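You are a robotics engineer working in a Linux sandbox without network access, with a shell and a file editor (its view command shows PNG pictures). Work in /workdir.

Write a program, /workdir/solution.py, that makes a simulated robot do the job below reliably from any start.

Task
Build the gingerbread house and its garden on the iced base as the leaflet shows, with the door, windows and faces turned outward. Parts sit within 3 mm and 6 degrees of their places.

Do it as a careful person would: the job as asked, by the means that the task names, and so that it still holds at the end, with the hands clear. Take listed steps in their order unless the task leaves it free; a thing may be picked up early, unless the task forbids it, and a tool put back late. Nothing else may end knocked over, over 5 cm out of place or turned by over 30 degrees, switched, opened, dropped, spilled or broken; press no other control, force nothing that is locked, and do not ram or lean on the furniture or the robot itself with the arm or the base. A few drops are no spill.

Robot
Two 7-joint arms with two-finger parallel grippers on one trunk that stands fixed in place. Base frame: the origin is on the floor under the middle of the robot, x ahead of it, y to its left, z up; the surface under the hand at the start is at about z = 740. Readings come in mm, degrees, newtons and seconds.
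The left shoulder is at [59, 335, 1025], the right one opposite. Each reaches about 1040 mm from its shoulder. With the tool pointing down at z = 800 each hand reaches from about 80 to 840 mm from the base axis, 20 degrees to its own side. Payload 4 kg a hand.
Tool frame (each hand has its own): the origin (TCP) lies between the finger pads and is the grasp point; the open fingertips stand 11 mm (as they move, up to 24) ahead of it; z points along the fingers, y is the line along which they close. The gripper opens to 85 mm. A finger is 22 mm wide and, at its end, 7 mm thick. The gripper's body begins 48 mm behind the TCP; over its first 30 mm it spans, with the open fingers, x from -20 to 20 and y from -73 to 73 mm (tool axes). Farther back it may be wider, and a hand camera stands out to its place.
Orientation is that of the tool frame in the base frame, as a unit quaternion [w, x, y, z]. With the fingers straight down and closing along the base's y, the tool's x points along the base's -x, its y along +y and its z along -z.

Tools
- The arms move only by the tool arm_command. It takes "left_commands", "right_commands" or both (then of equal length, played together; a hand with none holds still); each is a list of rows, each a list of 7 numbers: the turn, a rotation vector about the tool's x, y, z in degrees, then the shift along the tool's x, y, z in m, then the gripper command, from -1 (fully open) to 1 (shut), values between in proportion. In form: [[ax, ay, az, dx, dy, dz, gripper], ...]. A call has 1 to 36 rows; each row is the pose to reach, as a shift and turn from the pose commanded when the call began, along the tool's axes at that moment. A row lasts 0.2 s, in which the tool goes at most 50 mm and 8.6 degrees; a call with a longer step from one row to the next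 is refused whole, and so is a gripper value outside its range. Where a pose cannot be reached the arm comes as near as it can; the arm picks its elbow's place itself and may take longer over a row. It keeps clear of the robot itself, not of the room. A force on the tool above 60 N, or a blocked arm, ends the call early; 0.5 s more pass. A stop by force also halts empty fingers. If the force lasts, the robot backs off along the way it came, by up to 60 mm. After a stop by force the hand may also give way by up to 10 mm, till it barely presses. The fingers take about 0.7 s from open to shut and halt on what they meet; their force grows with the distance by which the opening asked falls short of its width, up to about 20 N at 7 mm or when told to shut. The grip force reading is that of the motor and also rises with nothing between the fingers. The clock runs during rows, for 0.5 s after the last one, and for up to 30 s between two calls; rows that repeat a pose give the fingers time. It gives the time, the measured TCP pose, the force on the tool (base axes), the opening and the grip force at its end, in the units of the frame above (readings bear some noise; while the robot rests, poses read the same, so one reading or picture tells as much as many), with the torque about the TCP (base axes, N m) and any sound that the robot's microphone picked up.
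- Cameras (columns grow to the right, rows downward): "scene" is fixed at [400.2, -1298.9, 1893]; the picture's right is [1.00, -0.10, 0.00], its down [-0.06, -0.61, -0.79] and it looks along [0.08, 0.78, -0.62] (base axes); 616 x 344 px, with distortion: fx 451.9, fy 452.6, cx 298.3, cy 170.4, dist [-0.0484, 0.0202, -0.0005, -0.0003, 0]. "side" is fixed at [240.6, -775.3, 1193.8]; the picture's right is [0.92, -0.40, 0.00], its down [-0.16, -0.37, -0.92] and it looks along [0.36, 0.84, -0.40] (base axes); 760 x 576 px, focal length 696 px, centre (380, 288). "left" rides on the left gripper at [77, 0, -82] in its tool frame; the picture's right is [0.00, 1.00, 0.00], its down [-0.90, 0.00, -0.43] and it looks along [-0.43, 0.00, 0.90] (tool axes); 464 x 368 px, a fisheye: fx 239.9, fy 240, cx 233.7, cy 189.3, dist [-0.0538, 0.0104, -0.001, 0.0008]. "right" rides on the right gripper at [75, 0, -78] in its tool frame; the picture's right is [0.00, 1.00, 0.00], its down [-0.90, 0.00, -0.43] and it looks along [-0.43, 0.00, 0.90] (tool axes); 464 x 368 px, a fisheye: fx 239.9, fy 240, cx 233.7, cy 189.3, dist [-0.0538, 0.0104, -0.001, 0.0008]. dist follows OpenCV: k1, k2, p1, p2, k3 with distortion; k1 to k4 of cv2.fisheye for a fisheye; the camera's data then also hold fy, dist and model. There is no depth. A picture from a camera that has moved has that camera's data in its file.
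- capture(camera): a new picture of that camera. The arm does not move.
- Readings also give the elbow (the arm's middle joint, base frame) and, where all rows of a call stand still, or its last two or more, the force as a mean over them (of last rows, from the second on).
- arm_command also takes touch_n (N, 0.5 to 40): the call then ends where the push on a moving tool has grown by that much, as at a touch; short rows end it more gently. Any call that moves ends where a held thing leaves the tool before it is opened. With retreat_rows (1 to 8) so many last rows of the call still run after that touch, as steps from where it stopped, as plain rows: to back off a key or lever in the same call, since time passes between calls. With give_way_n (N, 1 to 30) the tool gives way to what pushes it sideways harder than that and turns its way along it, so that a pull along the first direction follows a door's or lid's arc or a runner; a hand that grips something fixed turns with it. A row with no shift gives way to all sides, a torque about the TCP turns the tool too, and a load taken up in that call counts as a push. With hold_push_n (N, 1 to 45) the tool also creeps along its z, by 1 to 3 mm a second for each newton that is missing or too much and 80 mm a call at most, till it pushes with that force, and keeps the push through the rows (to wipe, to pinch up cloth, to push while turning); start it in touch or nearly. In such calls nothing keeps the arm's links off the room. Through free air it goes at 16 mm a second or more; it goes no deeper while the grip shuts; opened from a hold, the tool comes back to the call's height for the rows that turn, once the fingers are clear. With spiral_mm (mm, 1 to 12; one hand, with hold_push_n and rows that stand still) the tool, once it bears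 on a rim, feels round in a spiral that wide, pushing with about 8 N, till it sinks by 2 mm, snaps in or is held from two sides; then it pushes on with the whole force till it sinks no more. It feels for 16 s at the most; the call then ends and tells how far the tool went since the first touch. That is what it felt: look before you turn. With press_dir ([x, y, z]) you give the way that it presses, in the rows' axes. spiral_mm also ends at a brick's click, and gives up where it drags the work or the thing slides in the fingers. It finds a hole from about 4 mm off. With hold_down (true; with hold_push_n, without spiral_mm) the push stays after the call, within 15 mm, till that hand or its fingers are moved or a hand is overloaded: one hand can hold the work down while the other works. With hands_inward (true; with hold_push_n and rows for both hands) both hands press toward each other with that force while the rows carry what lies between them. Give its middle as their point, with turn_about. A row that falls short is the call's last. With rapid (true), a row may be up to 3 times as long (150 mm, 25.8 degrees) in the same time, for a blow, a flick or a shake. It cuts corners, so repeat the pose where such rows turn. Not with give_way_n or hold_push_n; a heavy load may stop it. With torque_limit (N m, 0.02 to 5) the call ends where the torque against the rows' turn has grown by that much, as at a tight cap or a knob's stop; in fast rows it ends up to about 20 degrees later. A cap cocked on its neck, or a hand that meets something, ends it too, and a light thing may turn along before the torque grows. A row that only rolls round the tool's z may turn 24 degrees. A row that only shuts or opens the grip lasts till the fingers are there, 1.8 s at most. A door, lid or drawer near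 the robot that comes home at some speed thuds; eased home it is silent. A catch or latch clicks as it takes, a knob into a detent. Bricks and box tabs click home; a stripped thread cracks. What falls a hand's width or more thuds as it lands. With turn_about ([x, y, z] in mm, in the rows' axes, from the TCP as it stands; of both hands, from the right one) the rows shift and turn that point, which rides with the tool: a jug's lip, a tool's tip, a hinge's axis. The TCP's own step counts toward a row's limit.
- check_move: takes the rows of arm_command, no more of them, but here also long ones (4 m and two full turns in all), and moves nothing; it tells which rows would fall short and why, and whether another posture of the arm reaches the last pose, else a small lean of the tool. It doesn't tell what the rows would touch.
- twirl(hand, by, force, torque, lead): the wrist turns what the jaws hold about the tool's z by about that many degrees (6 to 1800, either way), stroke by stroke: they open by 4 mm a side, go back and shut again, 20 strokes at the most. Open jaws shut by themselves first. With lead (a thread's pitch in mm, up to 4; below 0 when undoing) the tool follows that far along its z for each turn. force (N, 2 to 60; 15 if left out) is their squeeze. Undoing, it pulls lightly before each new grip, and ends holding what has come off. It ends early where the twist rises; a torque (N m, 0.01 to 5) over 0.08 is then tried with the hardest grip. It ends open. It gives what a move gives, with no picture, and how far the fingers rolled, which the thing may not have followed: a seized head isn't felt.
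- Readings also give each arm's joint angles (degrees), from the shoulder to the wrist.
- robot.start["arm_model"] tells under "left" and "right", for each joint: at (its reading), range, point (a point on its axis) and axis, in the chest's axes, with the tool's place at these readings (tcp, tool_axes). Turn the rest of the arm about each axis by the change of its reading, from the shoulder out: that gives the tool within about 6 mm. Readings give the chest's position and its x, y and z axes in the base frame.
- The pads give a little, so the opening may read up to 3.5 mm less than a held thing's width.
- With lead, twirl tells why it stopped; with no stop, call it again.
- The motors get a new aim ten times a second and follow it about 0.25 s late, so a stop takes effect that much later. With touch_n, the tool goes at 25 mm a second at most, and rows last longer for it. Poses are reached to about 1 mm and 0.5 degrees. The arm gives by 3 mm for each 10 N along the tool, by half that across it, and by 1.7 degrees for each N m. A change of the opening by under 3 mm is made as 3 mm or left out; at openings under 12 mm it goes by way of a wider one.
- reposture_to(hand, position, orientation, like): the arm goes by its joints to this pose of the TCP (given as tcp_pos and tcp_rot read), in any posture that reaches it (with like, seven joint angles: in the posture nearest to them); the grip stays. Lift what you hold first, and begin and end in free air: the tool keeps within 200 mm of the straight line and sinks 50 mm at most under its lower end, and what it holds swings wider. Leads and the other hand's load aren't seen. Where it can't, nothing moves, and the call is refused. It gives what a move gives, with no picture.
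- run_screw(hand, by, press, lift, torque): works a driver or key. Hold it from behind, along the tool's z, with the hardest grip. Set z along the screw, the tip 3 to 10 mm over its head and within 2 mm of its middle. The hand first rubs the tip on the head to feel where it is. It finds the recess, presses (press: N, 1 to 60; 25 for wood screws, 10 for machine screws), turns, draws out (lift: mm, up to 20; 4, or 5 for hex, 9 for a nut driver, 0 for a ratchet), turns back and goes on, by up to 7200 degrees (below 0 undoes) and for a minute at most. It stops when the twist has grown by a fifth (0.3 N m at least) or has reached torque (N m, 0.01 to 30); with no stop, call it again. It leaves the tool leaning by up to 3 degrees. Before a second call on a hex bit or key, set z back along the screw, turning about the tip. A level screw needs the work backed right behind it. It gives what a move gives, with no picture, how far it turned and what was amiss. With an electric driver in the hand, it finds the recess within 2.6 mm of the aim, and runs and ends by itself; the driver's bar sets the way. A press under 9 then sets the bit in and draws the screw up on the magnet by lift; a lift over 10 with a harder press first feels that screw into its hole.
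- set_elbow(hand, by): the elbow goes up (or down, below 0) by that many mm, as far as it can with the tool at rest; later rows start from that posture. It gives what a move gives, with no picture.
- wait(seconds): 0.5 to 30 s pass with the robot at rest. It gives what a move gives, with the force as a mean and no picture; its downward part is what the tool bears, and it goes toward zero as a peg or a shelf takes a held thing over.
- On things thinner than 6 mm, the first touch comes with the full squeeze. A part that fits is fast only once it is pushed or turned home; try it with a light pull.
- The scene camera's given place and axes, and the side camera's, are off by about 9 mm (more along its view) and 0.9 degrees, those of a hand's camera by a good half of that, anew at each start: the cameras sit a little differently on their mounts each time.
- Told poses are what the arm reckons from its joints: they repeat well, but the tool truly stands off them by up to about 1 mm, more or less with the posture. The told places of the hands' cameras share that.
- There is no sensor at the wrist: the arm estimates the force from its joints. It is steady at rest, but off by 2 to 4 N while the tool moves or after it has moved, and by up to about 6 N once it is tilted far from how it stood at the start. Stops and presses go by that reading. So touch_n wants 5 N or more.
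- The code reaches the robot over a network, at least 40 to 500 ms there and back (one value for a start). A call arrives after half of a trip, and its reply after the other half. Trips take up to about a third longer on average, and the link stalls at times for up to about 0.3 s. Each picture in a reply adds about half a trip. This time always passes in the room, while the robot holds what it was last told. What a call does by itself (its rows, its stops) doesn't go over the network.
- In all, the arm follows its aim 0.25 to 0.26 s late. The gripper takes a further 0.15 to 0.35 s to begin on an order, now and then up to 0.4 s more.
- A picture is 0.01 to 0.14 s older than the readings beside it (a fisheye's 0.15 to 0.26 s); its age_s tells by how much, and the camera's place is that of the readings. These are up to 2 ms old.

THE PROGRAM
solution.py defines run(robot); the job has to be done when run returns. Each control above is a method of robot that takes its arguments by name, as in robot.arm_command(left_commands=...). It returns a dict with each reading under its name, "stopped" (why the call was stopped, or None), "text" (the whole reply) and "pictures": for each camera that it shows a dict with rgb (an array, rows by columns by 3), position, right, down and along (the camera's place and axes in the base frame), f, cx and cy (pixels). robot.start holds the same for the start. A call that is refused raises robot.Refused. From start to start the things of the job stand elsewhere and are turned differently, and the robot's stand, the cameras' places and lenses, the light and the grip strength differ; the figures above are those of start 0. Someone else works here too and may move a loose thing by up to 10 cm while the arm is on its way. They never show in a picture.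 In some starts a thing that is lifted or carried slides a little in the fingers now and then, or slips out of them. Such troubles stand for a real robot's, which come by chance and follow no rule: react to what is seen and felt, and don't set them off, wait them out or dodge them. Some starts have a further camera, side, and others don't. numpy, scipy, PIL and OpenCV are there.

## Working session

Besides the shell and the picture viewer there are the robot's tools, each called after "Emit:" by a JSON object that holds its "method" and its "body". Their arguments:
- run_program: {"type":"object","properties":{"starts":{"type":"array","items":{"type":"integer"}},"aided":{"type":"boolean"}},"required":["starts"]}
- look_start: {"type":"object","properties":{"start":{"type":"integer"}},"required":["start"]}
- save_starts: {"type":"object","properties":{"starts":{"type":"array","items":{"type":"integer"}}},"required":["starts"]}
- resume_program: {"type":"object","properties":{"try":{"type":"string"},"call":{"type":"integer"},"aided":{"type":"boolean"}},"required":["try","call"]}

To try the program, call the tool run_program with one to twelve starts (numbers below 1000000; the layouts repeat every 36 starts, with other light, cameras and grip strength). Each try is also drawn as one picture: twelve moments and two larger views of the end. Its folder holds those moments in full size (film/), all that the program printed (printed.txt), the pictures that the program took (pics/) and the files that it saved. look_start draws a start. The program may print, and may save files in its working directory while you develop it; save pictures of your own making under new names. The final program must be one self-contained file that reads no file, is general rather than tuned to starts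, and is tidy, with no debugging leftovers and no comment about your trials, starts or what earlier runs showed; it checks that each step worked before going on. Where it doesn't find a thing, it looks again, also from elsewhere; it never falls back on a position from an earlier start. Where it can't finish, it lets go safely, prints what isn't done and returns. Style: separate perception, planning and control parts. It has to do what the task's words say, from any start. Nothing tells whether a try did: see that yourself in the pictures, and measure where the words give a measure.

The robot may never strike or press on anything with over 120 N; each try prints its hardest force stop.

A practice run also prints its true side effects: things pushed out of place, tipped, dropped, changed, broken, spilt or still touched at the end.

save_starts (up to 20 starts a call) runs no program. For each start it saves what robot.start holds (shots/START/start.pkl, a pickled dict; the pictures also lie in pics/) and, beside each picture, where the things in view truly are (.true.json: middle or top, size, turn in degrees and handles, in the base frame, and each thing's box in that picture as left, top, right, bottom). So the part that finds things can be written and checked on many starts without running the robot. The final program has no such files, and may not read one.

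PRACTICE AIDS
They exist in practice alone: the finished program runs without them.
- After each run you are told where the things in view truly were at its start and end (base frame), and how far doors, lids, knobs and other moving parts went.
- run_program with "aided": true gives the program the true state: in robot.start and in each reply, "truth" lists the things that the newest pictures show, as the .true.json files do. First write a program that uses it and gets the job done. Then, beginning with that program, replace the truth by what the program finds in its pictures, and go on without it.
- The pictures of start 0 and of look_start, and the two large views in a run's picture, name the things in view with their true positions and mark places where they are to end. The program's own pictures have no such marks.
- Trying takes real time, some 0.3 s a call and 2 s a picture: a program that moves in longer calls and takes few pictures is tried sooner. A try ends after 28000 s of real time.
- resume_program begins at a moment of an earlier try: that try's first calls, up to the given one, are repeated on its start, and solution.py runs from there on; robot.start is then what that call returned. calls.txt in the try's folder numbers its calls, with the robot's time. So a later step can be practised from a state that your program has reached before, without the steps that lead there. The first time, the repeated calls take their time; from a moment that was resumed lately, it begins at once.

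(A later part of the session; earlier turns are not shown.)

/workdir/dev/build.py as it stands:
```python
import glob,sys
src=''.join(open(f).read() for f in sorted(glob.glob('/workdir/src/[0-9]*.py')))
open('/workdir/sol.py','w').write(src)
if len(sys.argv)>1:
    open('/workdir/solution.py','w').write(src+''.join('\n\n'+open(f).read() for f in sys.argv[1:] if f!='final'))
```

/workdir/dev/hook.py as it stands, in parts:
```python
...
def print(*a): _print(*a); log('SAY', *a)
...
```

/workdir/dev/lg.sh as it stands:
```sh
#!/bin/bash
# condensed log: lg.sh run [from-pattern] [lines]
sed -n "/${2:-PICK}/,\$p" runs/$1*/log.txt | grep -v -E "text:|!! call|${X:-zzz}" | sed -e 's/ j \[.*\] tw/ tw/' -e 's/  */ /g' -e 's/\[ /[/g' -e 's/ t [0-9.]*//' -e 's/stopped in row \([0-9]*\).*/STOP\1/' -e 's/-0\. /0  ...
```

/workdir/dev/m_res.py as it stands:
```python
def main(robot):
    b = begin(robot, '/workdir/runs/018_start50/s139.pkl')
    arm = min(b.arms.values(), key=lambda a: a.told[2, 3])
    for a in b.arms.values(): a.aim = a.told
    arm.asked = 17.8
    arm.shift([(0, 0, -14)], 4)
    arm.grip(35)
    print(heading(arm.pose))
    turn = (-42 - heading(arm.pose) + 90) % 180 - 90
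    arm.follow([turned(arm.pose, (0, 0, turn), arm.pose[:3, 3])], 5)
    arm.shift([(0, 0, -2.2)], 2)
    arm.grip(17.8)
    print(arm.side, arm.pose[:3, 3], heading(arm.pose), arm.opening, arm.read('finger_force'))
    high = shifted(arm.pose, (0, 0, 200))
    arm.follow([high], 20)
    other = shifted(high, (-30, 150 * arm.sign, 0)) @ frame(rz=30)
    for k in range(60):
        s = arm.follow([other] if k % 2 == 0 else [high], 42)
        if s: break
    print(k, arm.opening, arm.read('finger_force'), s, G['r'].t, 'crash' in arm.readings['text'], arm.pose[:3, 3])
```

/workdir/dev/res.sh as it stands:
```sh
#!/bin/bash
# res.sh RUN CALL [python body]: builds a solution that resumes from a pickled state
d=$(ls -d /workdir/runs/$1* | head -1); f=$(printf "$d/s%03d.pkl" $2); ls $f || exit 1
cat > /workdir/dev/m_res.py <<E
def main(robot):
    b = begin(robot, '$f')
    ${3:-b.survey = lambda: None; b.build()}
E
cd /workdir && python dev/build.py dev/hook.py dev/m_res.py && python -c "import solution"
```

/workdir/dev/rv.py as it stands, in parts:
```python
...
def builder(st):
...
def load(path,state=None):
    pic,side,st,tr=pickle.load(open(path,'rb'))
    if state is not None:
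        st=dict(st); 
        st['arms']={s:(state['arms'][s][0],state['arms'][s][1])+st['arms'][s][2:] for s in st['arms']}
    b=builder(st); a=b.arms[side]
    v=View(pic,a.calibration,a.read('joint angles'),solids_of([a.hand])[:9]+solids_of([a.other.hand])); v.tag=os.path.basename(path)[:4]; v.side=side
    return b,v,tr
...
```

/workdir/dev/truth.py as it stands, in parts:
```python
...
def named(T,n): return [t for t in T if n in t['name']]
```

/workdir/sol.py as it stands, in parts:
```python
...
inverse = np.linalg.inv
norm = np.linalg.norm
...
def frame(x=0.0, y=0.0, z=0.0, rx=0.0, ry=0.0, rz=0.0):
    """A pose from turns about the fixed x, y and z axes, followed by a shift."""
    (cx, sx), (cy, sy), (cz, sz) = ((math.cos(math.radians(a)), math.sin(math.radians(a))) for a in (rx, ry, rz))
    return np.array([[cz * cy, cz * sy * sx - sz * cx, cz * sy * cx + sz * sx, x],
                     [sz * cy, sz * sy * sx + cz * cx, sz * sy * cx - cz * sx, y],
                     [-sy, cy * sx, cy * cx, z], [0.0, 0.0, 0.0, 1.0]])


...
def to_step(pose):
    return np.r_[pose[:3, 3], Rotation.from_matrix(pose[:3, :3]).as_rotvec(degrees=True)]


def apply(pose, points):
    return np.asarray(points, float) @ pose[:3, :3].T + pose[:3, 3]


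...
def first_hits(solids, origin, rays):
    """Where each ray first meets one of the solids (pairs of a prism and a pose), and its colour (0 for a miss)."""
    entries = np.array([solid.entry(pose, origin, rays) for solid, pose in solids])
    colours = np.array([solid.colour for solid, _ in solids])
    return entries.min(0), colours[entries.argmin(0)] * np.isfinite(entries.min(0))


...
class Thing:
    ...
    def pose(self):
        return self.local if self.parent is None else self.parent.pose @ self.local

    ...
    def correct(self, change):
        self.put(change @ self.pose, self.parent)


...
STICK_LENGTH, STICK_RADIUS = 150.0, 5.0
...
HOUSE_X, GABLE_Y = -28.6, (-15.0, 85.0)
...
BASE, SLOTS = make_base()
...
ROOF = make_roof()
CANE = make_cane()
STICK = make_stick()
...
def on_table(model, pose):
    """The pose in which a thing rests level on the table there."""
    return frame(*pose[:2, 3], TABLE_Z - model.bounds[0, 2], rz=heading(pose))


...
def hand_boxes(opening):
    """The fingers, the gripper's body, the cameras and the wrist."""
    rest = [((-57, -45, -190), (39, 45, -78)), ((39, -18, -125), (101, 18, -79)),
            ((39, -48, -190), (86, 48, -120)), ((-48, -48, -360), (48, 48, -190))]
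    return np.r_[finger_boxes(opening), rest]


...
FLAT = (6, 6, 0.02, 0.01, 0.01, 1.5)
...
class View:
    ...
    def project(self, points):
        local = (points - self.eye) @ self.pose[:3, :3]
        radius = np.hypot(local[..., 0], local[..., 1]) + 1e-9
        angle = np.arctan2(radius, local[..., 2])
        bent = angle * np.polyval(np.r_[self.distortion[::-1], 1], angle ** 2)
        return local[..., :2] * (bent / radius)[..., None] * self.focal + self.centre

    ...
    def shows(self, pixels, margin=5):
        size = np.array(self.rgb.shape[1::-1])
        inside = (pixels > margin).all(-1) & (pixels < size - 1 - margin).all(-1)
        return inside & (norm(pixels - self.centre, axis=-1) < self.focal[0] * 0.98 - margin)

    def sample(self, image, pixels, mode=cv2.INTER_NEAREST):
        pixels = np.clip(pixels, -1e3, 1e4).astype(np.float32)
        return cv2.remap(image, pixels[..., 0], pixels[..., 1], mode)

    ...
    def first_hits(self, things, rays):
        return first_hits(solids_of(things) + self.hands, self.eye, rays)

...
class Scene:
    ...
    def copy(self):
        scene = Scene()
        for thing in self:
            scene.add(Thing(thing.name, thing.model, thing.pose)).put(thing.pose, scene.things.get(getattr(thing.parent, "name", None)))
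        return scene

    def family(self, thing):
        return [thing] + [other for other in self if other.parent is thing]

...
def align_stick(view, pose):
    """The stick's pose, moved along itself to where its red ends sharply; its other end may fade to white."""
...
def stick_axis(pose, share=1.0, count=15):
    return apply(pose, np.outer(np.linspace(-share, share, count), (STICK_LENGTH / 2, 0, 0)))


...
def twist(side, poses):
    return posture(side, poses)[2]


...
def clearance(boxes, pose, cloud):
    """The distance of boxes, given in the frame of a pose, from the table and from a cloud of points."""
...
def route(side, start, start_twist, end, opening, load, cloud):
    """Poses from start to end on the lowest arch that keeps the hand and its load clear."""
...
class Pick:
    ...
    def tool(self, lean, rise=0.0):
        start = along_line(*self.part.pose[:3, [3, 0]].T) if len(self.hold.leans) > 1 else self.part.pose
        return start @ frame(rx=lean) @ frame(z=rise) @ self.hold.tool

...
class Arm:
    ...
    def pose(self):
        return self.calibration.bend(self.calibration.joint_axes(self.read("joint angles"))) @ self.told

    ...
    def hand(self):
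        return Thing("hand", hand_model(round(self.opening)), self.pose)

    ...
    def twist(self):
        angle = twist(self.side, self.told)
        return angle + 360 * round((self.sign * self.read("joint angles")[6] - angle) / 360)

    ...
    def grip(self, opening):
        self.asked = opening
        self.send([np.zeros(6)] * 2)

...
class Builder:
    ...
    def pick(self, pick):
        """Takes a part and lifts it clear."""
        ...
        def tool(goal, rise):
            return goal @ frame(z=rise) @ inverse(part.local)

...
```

View /workdir/v/a.png

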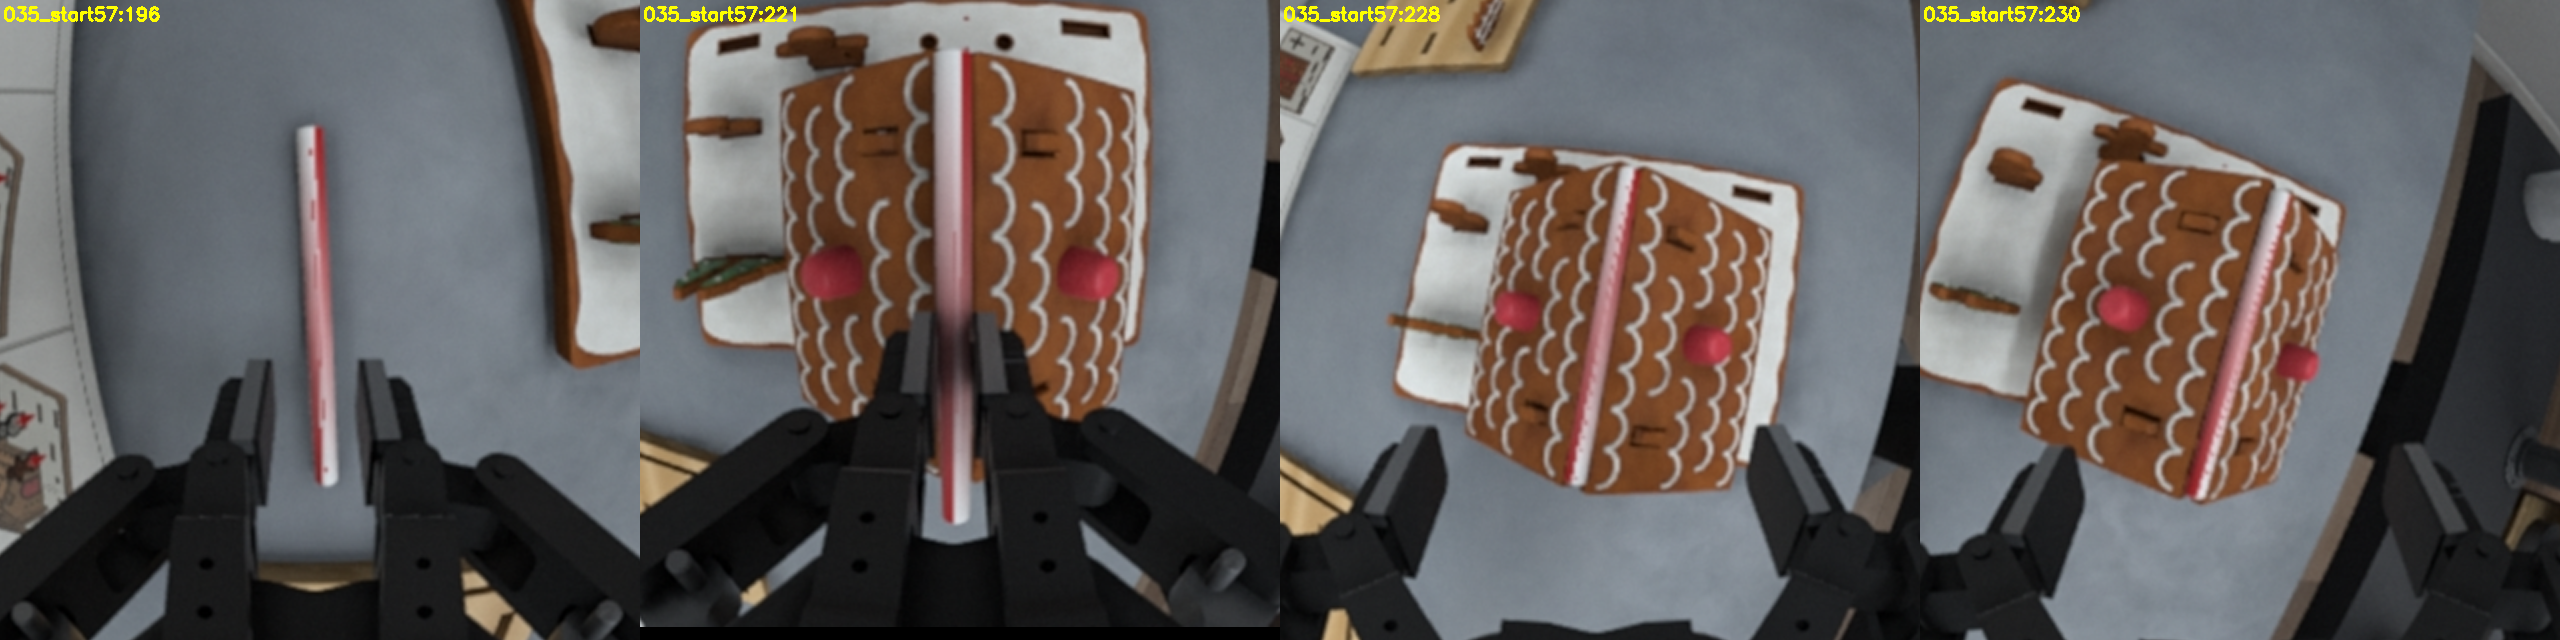

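```bash
cd /workdir && cat > /tmp/ed3.py <<'E'
import sys; sys.path.insert(0,'/workdir')
from dev.ed import sub
sub(2,'''HOUSE_X, GABLE_Y = -28.6, (-15.0, 85.0)
CANE_X, CANE_Y = (-56.6, -12.6), -80.0
GARDEN_SLOTS = {"gingerbread man": (41.4, -72.0), "snowman": (106.4, -35.0), "forked tree": (106.4, 50.0),
                "left fence": (-106.6, -92.0), "right fence": (109.4, -92.0)}''','''HOUSE_X, GABLE_Y = -30.0, (-15.0, 85.0)
CANE_X, CANE_Y = (-58.0, -14.0), -80.0
GARDEN_SLOTS = {"gingerbread man": (40.0, -72.0), "snowman": (105.0, -35.0), "forked tree": (105.0, 50.0),
                "left fence": (-108.0, -92.0), "right fence": (108.0, -92.0)}''')
E
cat > dev/t18.py <<'E'
from dev.rv import *
import sys
def align2(view, pose):
    shifts, half, eye = np.arange(-30, 30, 0.25), STICK_LENGTH / 2, apply(inverse(pose), view.eye)
    def colours(end, beyond, across):
        outline = half + STICK_RADIUS * abs(eye[0] - end * half) / norm(eye[1:])
        line = np.outer(shifts + end * (outline + beyond), (1, 0, 0)) + (0, across, 0)
        return view.sample(view.rgb, view.project(apply(pose, line))[None], cv2.INTER_LINEAR)[0]
    score = 0
    for end, across, step in itertools.product((-1, 1), (-3, -1, 1, 3), (0.7, 1.5, 2.5)):
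        deep, inner, outer = (colours(end, beyond, across) for beyond in (-5 * step, -step, step))
        score += np.sqrt(norm(outer - inner, axis=1) + 5) - np.sqrt(norm(inner - deep, axis=1) + 5)
    s=score.copy(); s[np.abs(shifts-shifts[score.argmax()])<5]=-99
    return shifts[score.argmax()], score.max(), s.max()
for f in sorted(glob.glob('runs/035_start57/v*.pkl'))+sorted(glob.glob('runs/017_start5[78]/v*.pkl')):
    b,v,tr=load(f); T=named(tr,'stick')
    if not T: continue
    T=T[0]; P=frame(*T['centre'],rz=T['yaw']+90); d=norm(v.eye-P[:3,3])
    ax=stick_axis(P,1.06)
    if d>330 or not v.shows(v.project(ax)).all(): continue
    hid=(v.first_hits([t for t in b.scene if t.model not in (BASE,STICK,ROOF)],ax-v.eye)[0]<1).sum()
    if hid>3: continue
    print(f[5:8],f[14:16],f[-7:-4],'d %.0f z %.0f hid %d'%(d,P[2,3],hid),'old %5.1f'%to_step(inverse(P)@align_stick(v,P))[0],'new %5.1f %3.0f %3.0f'%align2(v,P))
E
python -m dev.t18 | paste - -; cat > dev/t19.py <<'E'
from dev.rv import *
b=builder(pickle.load(open('runs/035_start58/end.pkl','rb'))); arm=b.arms['right']; part=arm.load
for t in b.scene: print(t.name,t.pose[:3,3],round(clearance(hand_boxes(19),arm.pose,apply(t.pose,t.model.cloud)),1),round(clearance(part.model.bounds[None],part.pose,apply(t.pose,t.model.cloud)),1)) if t.parent is None else 0
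print(clearance(hand_boxes(19),arm.pose,apply(arm.other.pose,arm.other.hand.model.cloud)), arm.pose)
E
python -m dev.t19
```

```text
035 57 094 d 314 z 745 hid 0 old   0.5 new -13.8   6   1	035 57 176 d 296 z 745 hid 0 old   1.0 new   2.0  75   8
035 57 186 d 204 z 745 hid 0 old   1.8 new   2.5  91   4	035 57 193 d 300 z 745 hid 0 old  -2.2 new  -3.5  23   5
035 57 196 d 189 z 745 hid 0 old   1.2 new   1.5  73   8	035 57 209 d 189 z 745 hid 0 old   1.5 new   2.0  83   4
035 57 221 d 136 z 906 hid 2 old  18.0 new  14.5  80  63	035 57 224 d 136 z 890 hid 2 old  19.7 new  16.0  79  68
035 57 228 d 216 z 884 hid 0 old   0.5 new   1.2  48  33	035 57 230 d 218 z 884 hid 0 old   1.0 new   6.8  82  50
017 57 083 d 316 z 745 hid 0 old  -0.5 new   5.0   3   2	017 57 155 d 204 z 745 hid 0 old   1.2 new   2.0  91   2
017 57 161 d 233 z 745 hid 0 old   0.8 new   1.5  86   4	017 57 164 d 188 z 745 hid 0 old   0.2 new   1.0  54  16
017 57 171 d 187 z 745 hid 2 old  -0.5 new -13.0  57  28	017 58 016 d 269 z 745 hid 2 old  27.5 new  -0.5  66  25
017 58 021 d 330 z 745 hid 0 old   6.0 new  22.0  10   1	017 58 038 d 277 z 745 hid 0 old  -0.5 new   0.5  36  27
017 58 041 d 262 z 745 hid 0 old  -0.8 new   0.0  38  25	017 58 044 d 303 z 745 hid 0 old  -0.8 new  -0.2  29  18
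017 58 091 d 277 z 745 hid 0 old  -1.3 new  29.8  13   4	017 58 127 d 215 z 745 hid 0 old  -1.3 new   0.0  46  24
017 58 130 d 197 z 745 hid 0 old  -1.5 new   0.0  39  21	017 58 133 d 241 z 745 hid 0 old  -1.5 new   0.0  42  25
base [482.86 -42.9  755.99] 20.0 15.0
wall rack [692.73 284.32 758.  ] 20.0 15.0
garden rack [ 705.45 -335.87  751.86] 20.0 15.0
leaflet [820.78  14.5  740.12] 20.0 15.0
peppermint stick [514.99 123.55 745.  ] 20.0 15.0
20.0 [[  0.85   0.31   0.43 376.73]
 [  0.27  -0.95   0.14 321.08]
 [  0.46   0.    -0.89 789.07]
 [  0.     0.     0.     1.  ]]
```

```bash
cd /workdir && cat > dev/t19.py <<'E'
from dev.rv import *
b,v,tr=load('runs/035_start57/v221.pkl'); T=named(tr,'stick')[0]; print(T)
P=frame(*T['centre'],rz=T['yaw']+90); print(P, b.stick.pose); print(v.project(stick_axis(P,count=2)), v.project(stick_axis(b.stick.pose,count=2)))
b=builder(pickle.load(open('runs/035_start58/end.pkl','rb'))); arm=b.arms['right']; part=arm.load
pl=[p for p in b.steps[3] if p.name=='left roof'][0]
end=b.base.pose@pl.poses[0]@frame(z=24)@inverse(part.local); print(end, twist('right',end), arm.twist)
cloud=np.r_[b.scene.cloud(without=[part]),apply(arm.other.pose,arm.other.hand.model.cloud)]
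import sol
oc=sol.clearance; L=[]
def cl(bx,p,c):
    r=oc(bx,p,c); L.append((len(bx),r,p[2,3])); return r
sol.clearance=cl
try: route('right',arm.pose,arm.twist,end,19,part,cloud)
except Exception as e: print(e)
L=np.array(L[4:]).reshape(-1,60,2,3)
for l in L[[1,3,5]]: print(l[::2,0,1].round().astype(int),l[::2,1,1].round().astype(int),l[:,1,2].max())
E
python -m dev.t19
```

```text
{'name': 'peppermint stick', 'centre': [468.0, 30.0, 906.0], 'size': [10.0, 150.0, 10.0], 'yaw': -174.0, 'tilt': 8, 'foot_top_z': [900.0, 912.0]}
[[  0.1    0.99   0.   468.  ]
 [ -0.99   0.1   -0.    30.  ]
 [ -0.     0.     1.   906.  ]
 [  0.     0.     0.     1.  ]] [[ -0.1   -1.     0.   466.96]
 [  1.    -0.1    0.01  28.46]
 [ -0.01   0.     1.   906.2 ]
 [  0.     0.     0.     1.  ]]
[[235.33 313.7 ]
 [231.8   81.78]] [[235.2   79.01]
 [236.1  312.08]]
[[  0.62   0.67  -0.41 587.68]
 [  0.78  -0.48   0.39 -80.52]
 [  0.06  -0.56  -0.83 890.17]
 [  0.     0.     0.     1.  ]] -37.191988674652634 83.57019803591182
no clear way for the right hand
[20 20 20 14 17  9 18 20 20 20 20 20 20 20 20 20 20 20 20 11  1  4 12 20 20 20 20 20 20 20] [16 20 20 20 20 20 20 20 20 20 20 20 20 20 20 15  0  0  0  0  0  0  0  5  9 11 12 12 12 12] 862.2314295658324
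[20 20 15 15  3 10 20 20 20 20 20 20 20 20 20 20 20 20 20 20 20 20 20 20 20 20 20 20 20 20] [16 20 20 20 20 20 20 20 20 20 20 20 20 20 20 20 20 20 20 20 20 20 20 20 20 20 20 20 15 12] 920.9089367065109
[20 20 15  1  5  4  0  9 20 20 20 20 20 20 20 20 20 20 20 20 20 20 20 20 20 20 20 20 20 20] [17 20 20 20 20 20 20 20 20 20 20 20 20 20 20 20 20 20 20 20 20 20 20 20 20 20 20 20 20 13] 1010.4979722460657
```

```bash
cd /workdir && cat > /tmp/ed4.py <<'E'
import sys; sys.path.insert(0,'/workdir')
from dev.ed import sub
sub(3,'''itertools.product((-1, 1), (-3, -2, -1, 1, 2, 3), (-2, 0, 2)):''','''itertools.product((-1, 1), (-3, -2, -1, 1, 2, 3), range(-6, 7, 2)):''')
sub(3,'''drop -= np.sign(step) * (red - green - np.abs(green - blue))''','''drop -= np.sign(step) * np.maximum(red - green - 2 * np.abs(green - blue), 0)''')
sub(6,'np.array([340.0, 430.0 * arm.sign, 1040.0])','np.array([280.0, 540.0 * arm.sign, 1090.0])')
sub(3,'''    fan = [(-math.sin(angle), side, math.cos(angle)) for side in (-0.008, 0.008) for angle in np.arange(-0.3, 1.3, 0.002)]
    rays = 140 * np.array(fan) @ tool[:3, :3].T
''','''    fan = view.eye + np.array([(-math.sin(angle), 0, math.cos(angle)) for angle in np.arange(-0.3, 1.3, 0.002)]) @ tool[:3, :3].T * 140
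    flat = apply(inverse(part.pose), fan) * (1, 0, 1)
    rays = apply(part.pose, np.r_[flat - (0, 1, 0), flat + (0, 1, 0)]) - view.eye
''')
sub(3,'''IN_HAND = (4, 0.8, 4, 0.5, 4, 0.5)
''','''IN_HAND = (4, 1.5, 4, 0.5, 4, 0.5)
SIDEWAYS = (0.01, 2, 0.01, 0.4, 0.01, 0.3)
''')
sub(3,'''    fit = scene.fit(views, thing, FLAT, (10, 5, 3, 2), start=on_table(thing.model, thing.pose) @ inverse(thing.pose))
''','''    members = [member for member in scene.family(thing) if member.model not in (CANE, STICK)]
    fit = scene.fit(views, thing, FLAT, (10, 5, 3, 2), None, on_table(thing.model, thing.pose) @ inverse(thing.pose), members)
''')
sub(6,'''        if plan.pick.hold.by_faces:
''','''        if plan.pick.hold.by_faces:
            if hovering:
                part.correct(self.scene.fit([view], part, SIDEWAYS, (6, 3, 2), arm.pose @ frame(z=12)).change)
''')
sub(6,'return fit.score > 0.35','return fit.score > (0.12 if part.model is CANE else 0.35)')
sub(4,'0, 10, 9.3, 7,','0, 10, 9.0, 7,')
sub(5,'range(4):\n            self.grip(hold.squeezed - 0.07 * attempt)','range(5):\n            self.grip(hold.squeezed - 0.07 * attempt)')
E
python /tmp/ed4.py && python dev/build.py && python -m dev.t18 | cut -c1-44 | paste - - - ; dev/res.sh 035_start57 282 "b.filled['left fence'] = ('second fence', np.eye(4)); b.survey = lambda: None; b.build()"
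```

```text
035 57 094 d 314 z 745 hid 0 old   0.0 new -	035 57 176 d 296 z 745 hid 0 old   0.0 new  	035 57 186 d 204 z 745 hid 0 old   1.5 new  
035 57 193 d 300 z 745 hid 0 old  -1.8 new  	035 57 196 d 189 z 745 hid 0 old   0.8 new  	035 57 209 d 189 z 745 hid 0 old   2.5 new  
035 57 221 d 136 z 906 hid 2 old   0.7 new  	035 57 224 d 136 z 890 hid 2 old   1.7 new  	035 57 228 d 216 z 884 hid 0 old   1.0 new  
035 57 230 d 218 z 884 hid 0 old   2.0 new  	017 57 083 d 316 z 745 hid 0 old  -0.8 new  	017 57 155 d 204 z 745 hid 0 old   1.0 new  
017 57 161 d 233 z 745 hid 0 old   0.5 new  	017 57 164 d 188 z 745 hid 0 old  -0.5 new  	017 57 171 d 187 z 745 hid 2 old   0.2 new -
017 58 016 d 269 z 745 hid 2 old  27.5 new  	017 58 021 d 330 z 745 hid 0 old   5.5 new  	017 58 038 d 277 z 745 hid 0 old  -0.3 new  
017 58 041 d 262 z 745 hid 0 old  -0.5 new  	017 58 044 d 303 z 745 hid 0 old  -0.5 new  	017 58 091 d 277 z 745 hid 0 old  -1.5 new  
017 58 127 d 215 z 745 hid 0 old  -1.0 new  	017 58 130 d 197 z 745 hid 0 old  -1.3 new  	017 58 133 d 241 z 745 hid 0 old  -1.3 new  
/workdir/runs/035_start57/s282.pkl
```

Emit:
{"method": "resume_program", "body": {"try": "runs/035_start57", "call": 282, "aided": true}}

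```text
start 57: the program ran to its end; ended at 771 s after 91 calls; force stops 0; side effects: none; picture: runs/036_start57/film.png
truly, at the start (base frame, mm): iced gingerbread base middle [499.0, -2.0, 748.0], turned 6.0 degrees; gingerbread wall middle [646.0, 343.0, 783.0], turned -92.0 degrees; gingerbread wall middle [694.0, 341.0, 783.0], turned -92.0 degrees; gingerbread door gable middle [742.0, 339.0, 813.0], turned -92.0 degrees; gingerbread window gable middle [790.0, 337.0, 813.0], turned -92.0 degrees; gingerbread fence middle [669.0, -232.0, 770.0], turned -87.0 degrees; gingerbread fence middle [674.0, -336.0, 770.0], turned -87.0 degrees; gingerbread man middle [733.0, -211.0, 787.0], turned -87.0 degrees; snowman cookie middle [737.0, -286.0, 781.0], turned -87.0 degrees; forked tree cookie middle [799.0, -226.0, 790.0], turned -87.0 degrees; pointed tree cookie middle [804.0, -330.0, 794.0], turned -87.0 degrees; gingerbread roof middle [481.0, 213.0, 753.0], turned 74.0 degrees; candy cane middle [720.0, -367.0, 784.0], turned -87.0 degrees; gingerbread roof middle [486.0, -284.0, 753.0], turned -103.0 degrees; candy cane middle [760.0, -365.0, 784.0], turned -87.0 degrees; peppermint stick middle [744.0, 95.0, 745.0], turned 180.0 degrees
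truly, at the end (base frame, mm): iced gingerbread base middle [499.0, -2.0, 748.0], turned 6.0 degrees; gingerbread wall middle [416.0, 24.0, 793.0], turned -84.0 degrees; gingerbread wall middle [516.0, 35.0, 793.0], turned 96.0 degrees; gingerbread door gable middle [471.0, -20.0, 811.0], turned 6.0 degrees; gingerbread window gable middle [461.0, 79.0, 811.0], turned -174.0 degrees; gingerbread fence middle [616.0, -83.0, 768.0], turned 6.0 degrees; gingerbread fence middle [405.0, -105.0, 777.0], turned 6.0 degrees; gingerbread man middle [546.0, -70.0, 785.0], turned 6.0 degrees; snowman cookie middle [607.0, -26.0, 779.0], turned 6.0 degrees; forked tree cookie middle [599.0, 58.0, 788.0], turned 6.0 degrees; pointed tree cookie middle [804.0, -330.0, 794.0], turned -87.0 degrees; gingerbread roof middle [417.0, 25.0, 854.0], turned -174.0 degrees; candy cane middle [720.0, -368.0, 783.0], turned -87.0 degrees; gingerbread roof middle [515.0, 34.0, 854.0], turned 6.0 degrees; candy cane middle [761.0, -366.0, 783.0], turned -89.0 degrees; peppermint stick middle [466.0, 30.0, 884.0], turned -174.0 degrees
the hand missed the rear cane
the hand missed the rear cane
the hand missed the rear cane
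the hand missed the rear cane
the hand missed the rear cane
the hand missed the rear cane
k)
  File "solution.py", line 1553, in pick
    raise Setback("the hand missed the %s" % part.name)
<run_path>.Setback: the hand missed the rear cane
```

```bash
cd /workdir; dev/lg.sh 036 "PICK rear cane" 24; grep grip runs/036*/log.txt | awk '$4<31{printf "%.2f/%s/%s  ", $4,$5,$6}'; python -m dev.crop rear_cane 70 036:284 $(ls runs/036*/v*.pkl | tail -1 | sed 's/.*v\([0-9]*\).pkl/036:\1/') 035_start57:250
```

```text
PICK rear cane right call 282 cost 0.3 lean 0 hold [11. -2.39 66.93 9.42 9.42 -89.64] cpu 2
 move 283 left [280 540 1090.] err [-1.01 0 -0.4 0.06 -0.01 -0.06] F [0.0, -0.1, 1.4] w 85.1 0.0 tw 45 
 move 284 right [757.97 -374.4 878.86] err [0.28 -1.22 -0.53 -0.04 0.05 -0.1 ] F [0.4, 0.1, 0.3] w 42.3 0.1 tw 0 
 look v285 right
 fit garden rack 1 [0.63 -0.52 0 0 0 0.01] 107/146
 fit rear cane 1 [0.11 0.05 -0.01 -0.68 0.01 -0.09] 18/74
 move 286 right [758.75 -374.08 863.89] err [-0.21 0.12 -0.27 0.06 0.4 0.07] F [2.0, -0.3, 1.3] w 42.3 0.1 tw 0 
 move 287 right [758.18 -371.3 824. ] err [-0.08 -0.27 -0.21 0.17 -0.18 0.11] F [2.2, 1.1, 0.0] w 42.3 0.1 tw 1 
 grip 288 right 29.3 29.1 0.0
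 grip 289 right 42 42.3 0.1
 grip 290 right 29.23 29.1 0.1
 grip 291 right 42 42.3 0.1
 grip 292 right 29.16 29.1 0.0
 grip 293 right 42 42.3 0.0
 grip 294 right 29.09 29.1 0.1
 grip 295 right 42 42.3 0.1
 grip 296 right 29.02 29.1 0.1
 grip 297 right 42 42.3 0.2
 move 298 right [758.97 -375.13 878.86] err [-0.37 0.07 -0.13 0.18 -0.07 0.1 ] F [-0.5, -1.5, 1.6] w 42.3 0.1 tw -0 
SAY the hand missed the rear cane
PICK rear cane right call 298 cost 0.3 lean 0 hold [11. -2.39 66.93 9.42 9.42 -89.64] cpu 2
 move 299 right [758.97 -375.13 878.86] err [-0.41 -0.12 0.08 0.18 -0.18 0.1 ] F [-0.5, -1.5, 1.6] w 42.3 0.1 tw -0 
 look v300 right
 fit garden rack 1 [-0.05 0.29 0 0 0 0.05] 99/144
29.30/29.1/0.0  29.23/29.1/0.1  29.16/29.1/0.0  29.09/29.1/0.1  29.02/29.1/0.1  29.30/29.1/0.0  29.23/29.1/0.0  29.16/29.1/0.0  29.09/29.1/0.1  29.02/29.1/0.1  29.30/29.1/0.0  29.23/29.1/0.1  29.16/29.1/0.2  29.09/29.1/0.0  29.02/29.1/0.1  29.30/29.1/0.0  29.23/29.1/0.1  29.16/29.1/0.0  29.09/29.1/0.0  29.02/29.1/0.0  29.30/29.1/0.1  29.23/29.1/0.0  29.16/29.7/0.1  29.09/29.7/0.1  29.02/29.7/0.1  29.30/29.7/0.1  29.23/29.7/0.1  29.16/29.7/0.1  29.09/29.7/0.1  29.02/29.7/0.1  Traceback (most recent call last):
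  File "<frozen runpy>", line 203, in _run_module_as_main
  File "<frozen runpy>", line 88, in _run_code
  File "/workdir/dev/crop.py", line 7, in <module>
    b,v,tr=load('%s/v%03d.pkl'%(d,int(tag))); t=b.arms[v.side].load if name=='held' else b.scene[name]
           ~~~~^^^^^^^^^^^^^^^^^^^^^^^^^^^^^
  File "/workdir/dev/rv.py", line 16, in load
    pic,side,st,tr=pickle.load(open(path,'rb'))
                               ~~~~^^^^^^^^^^^
FileNotFoundError: [Errno 2] No such file or directory: 'runs/036_start57/v284.pkl'
```

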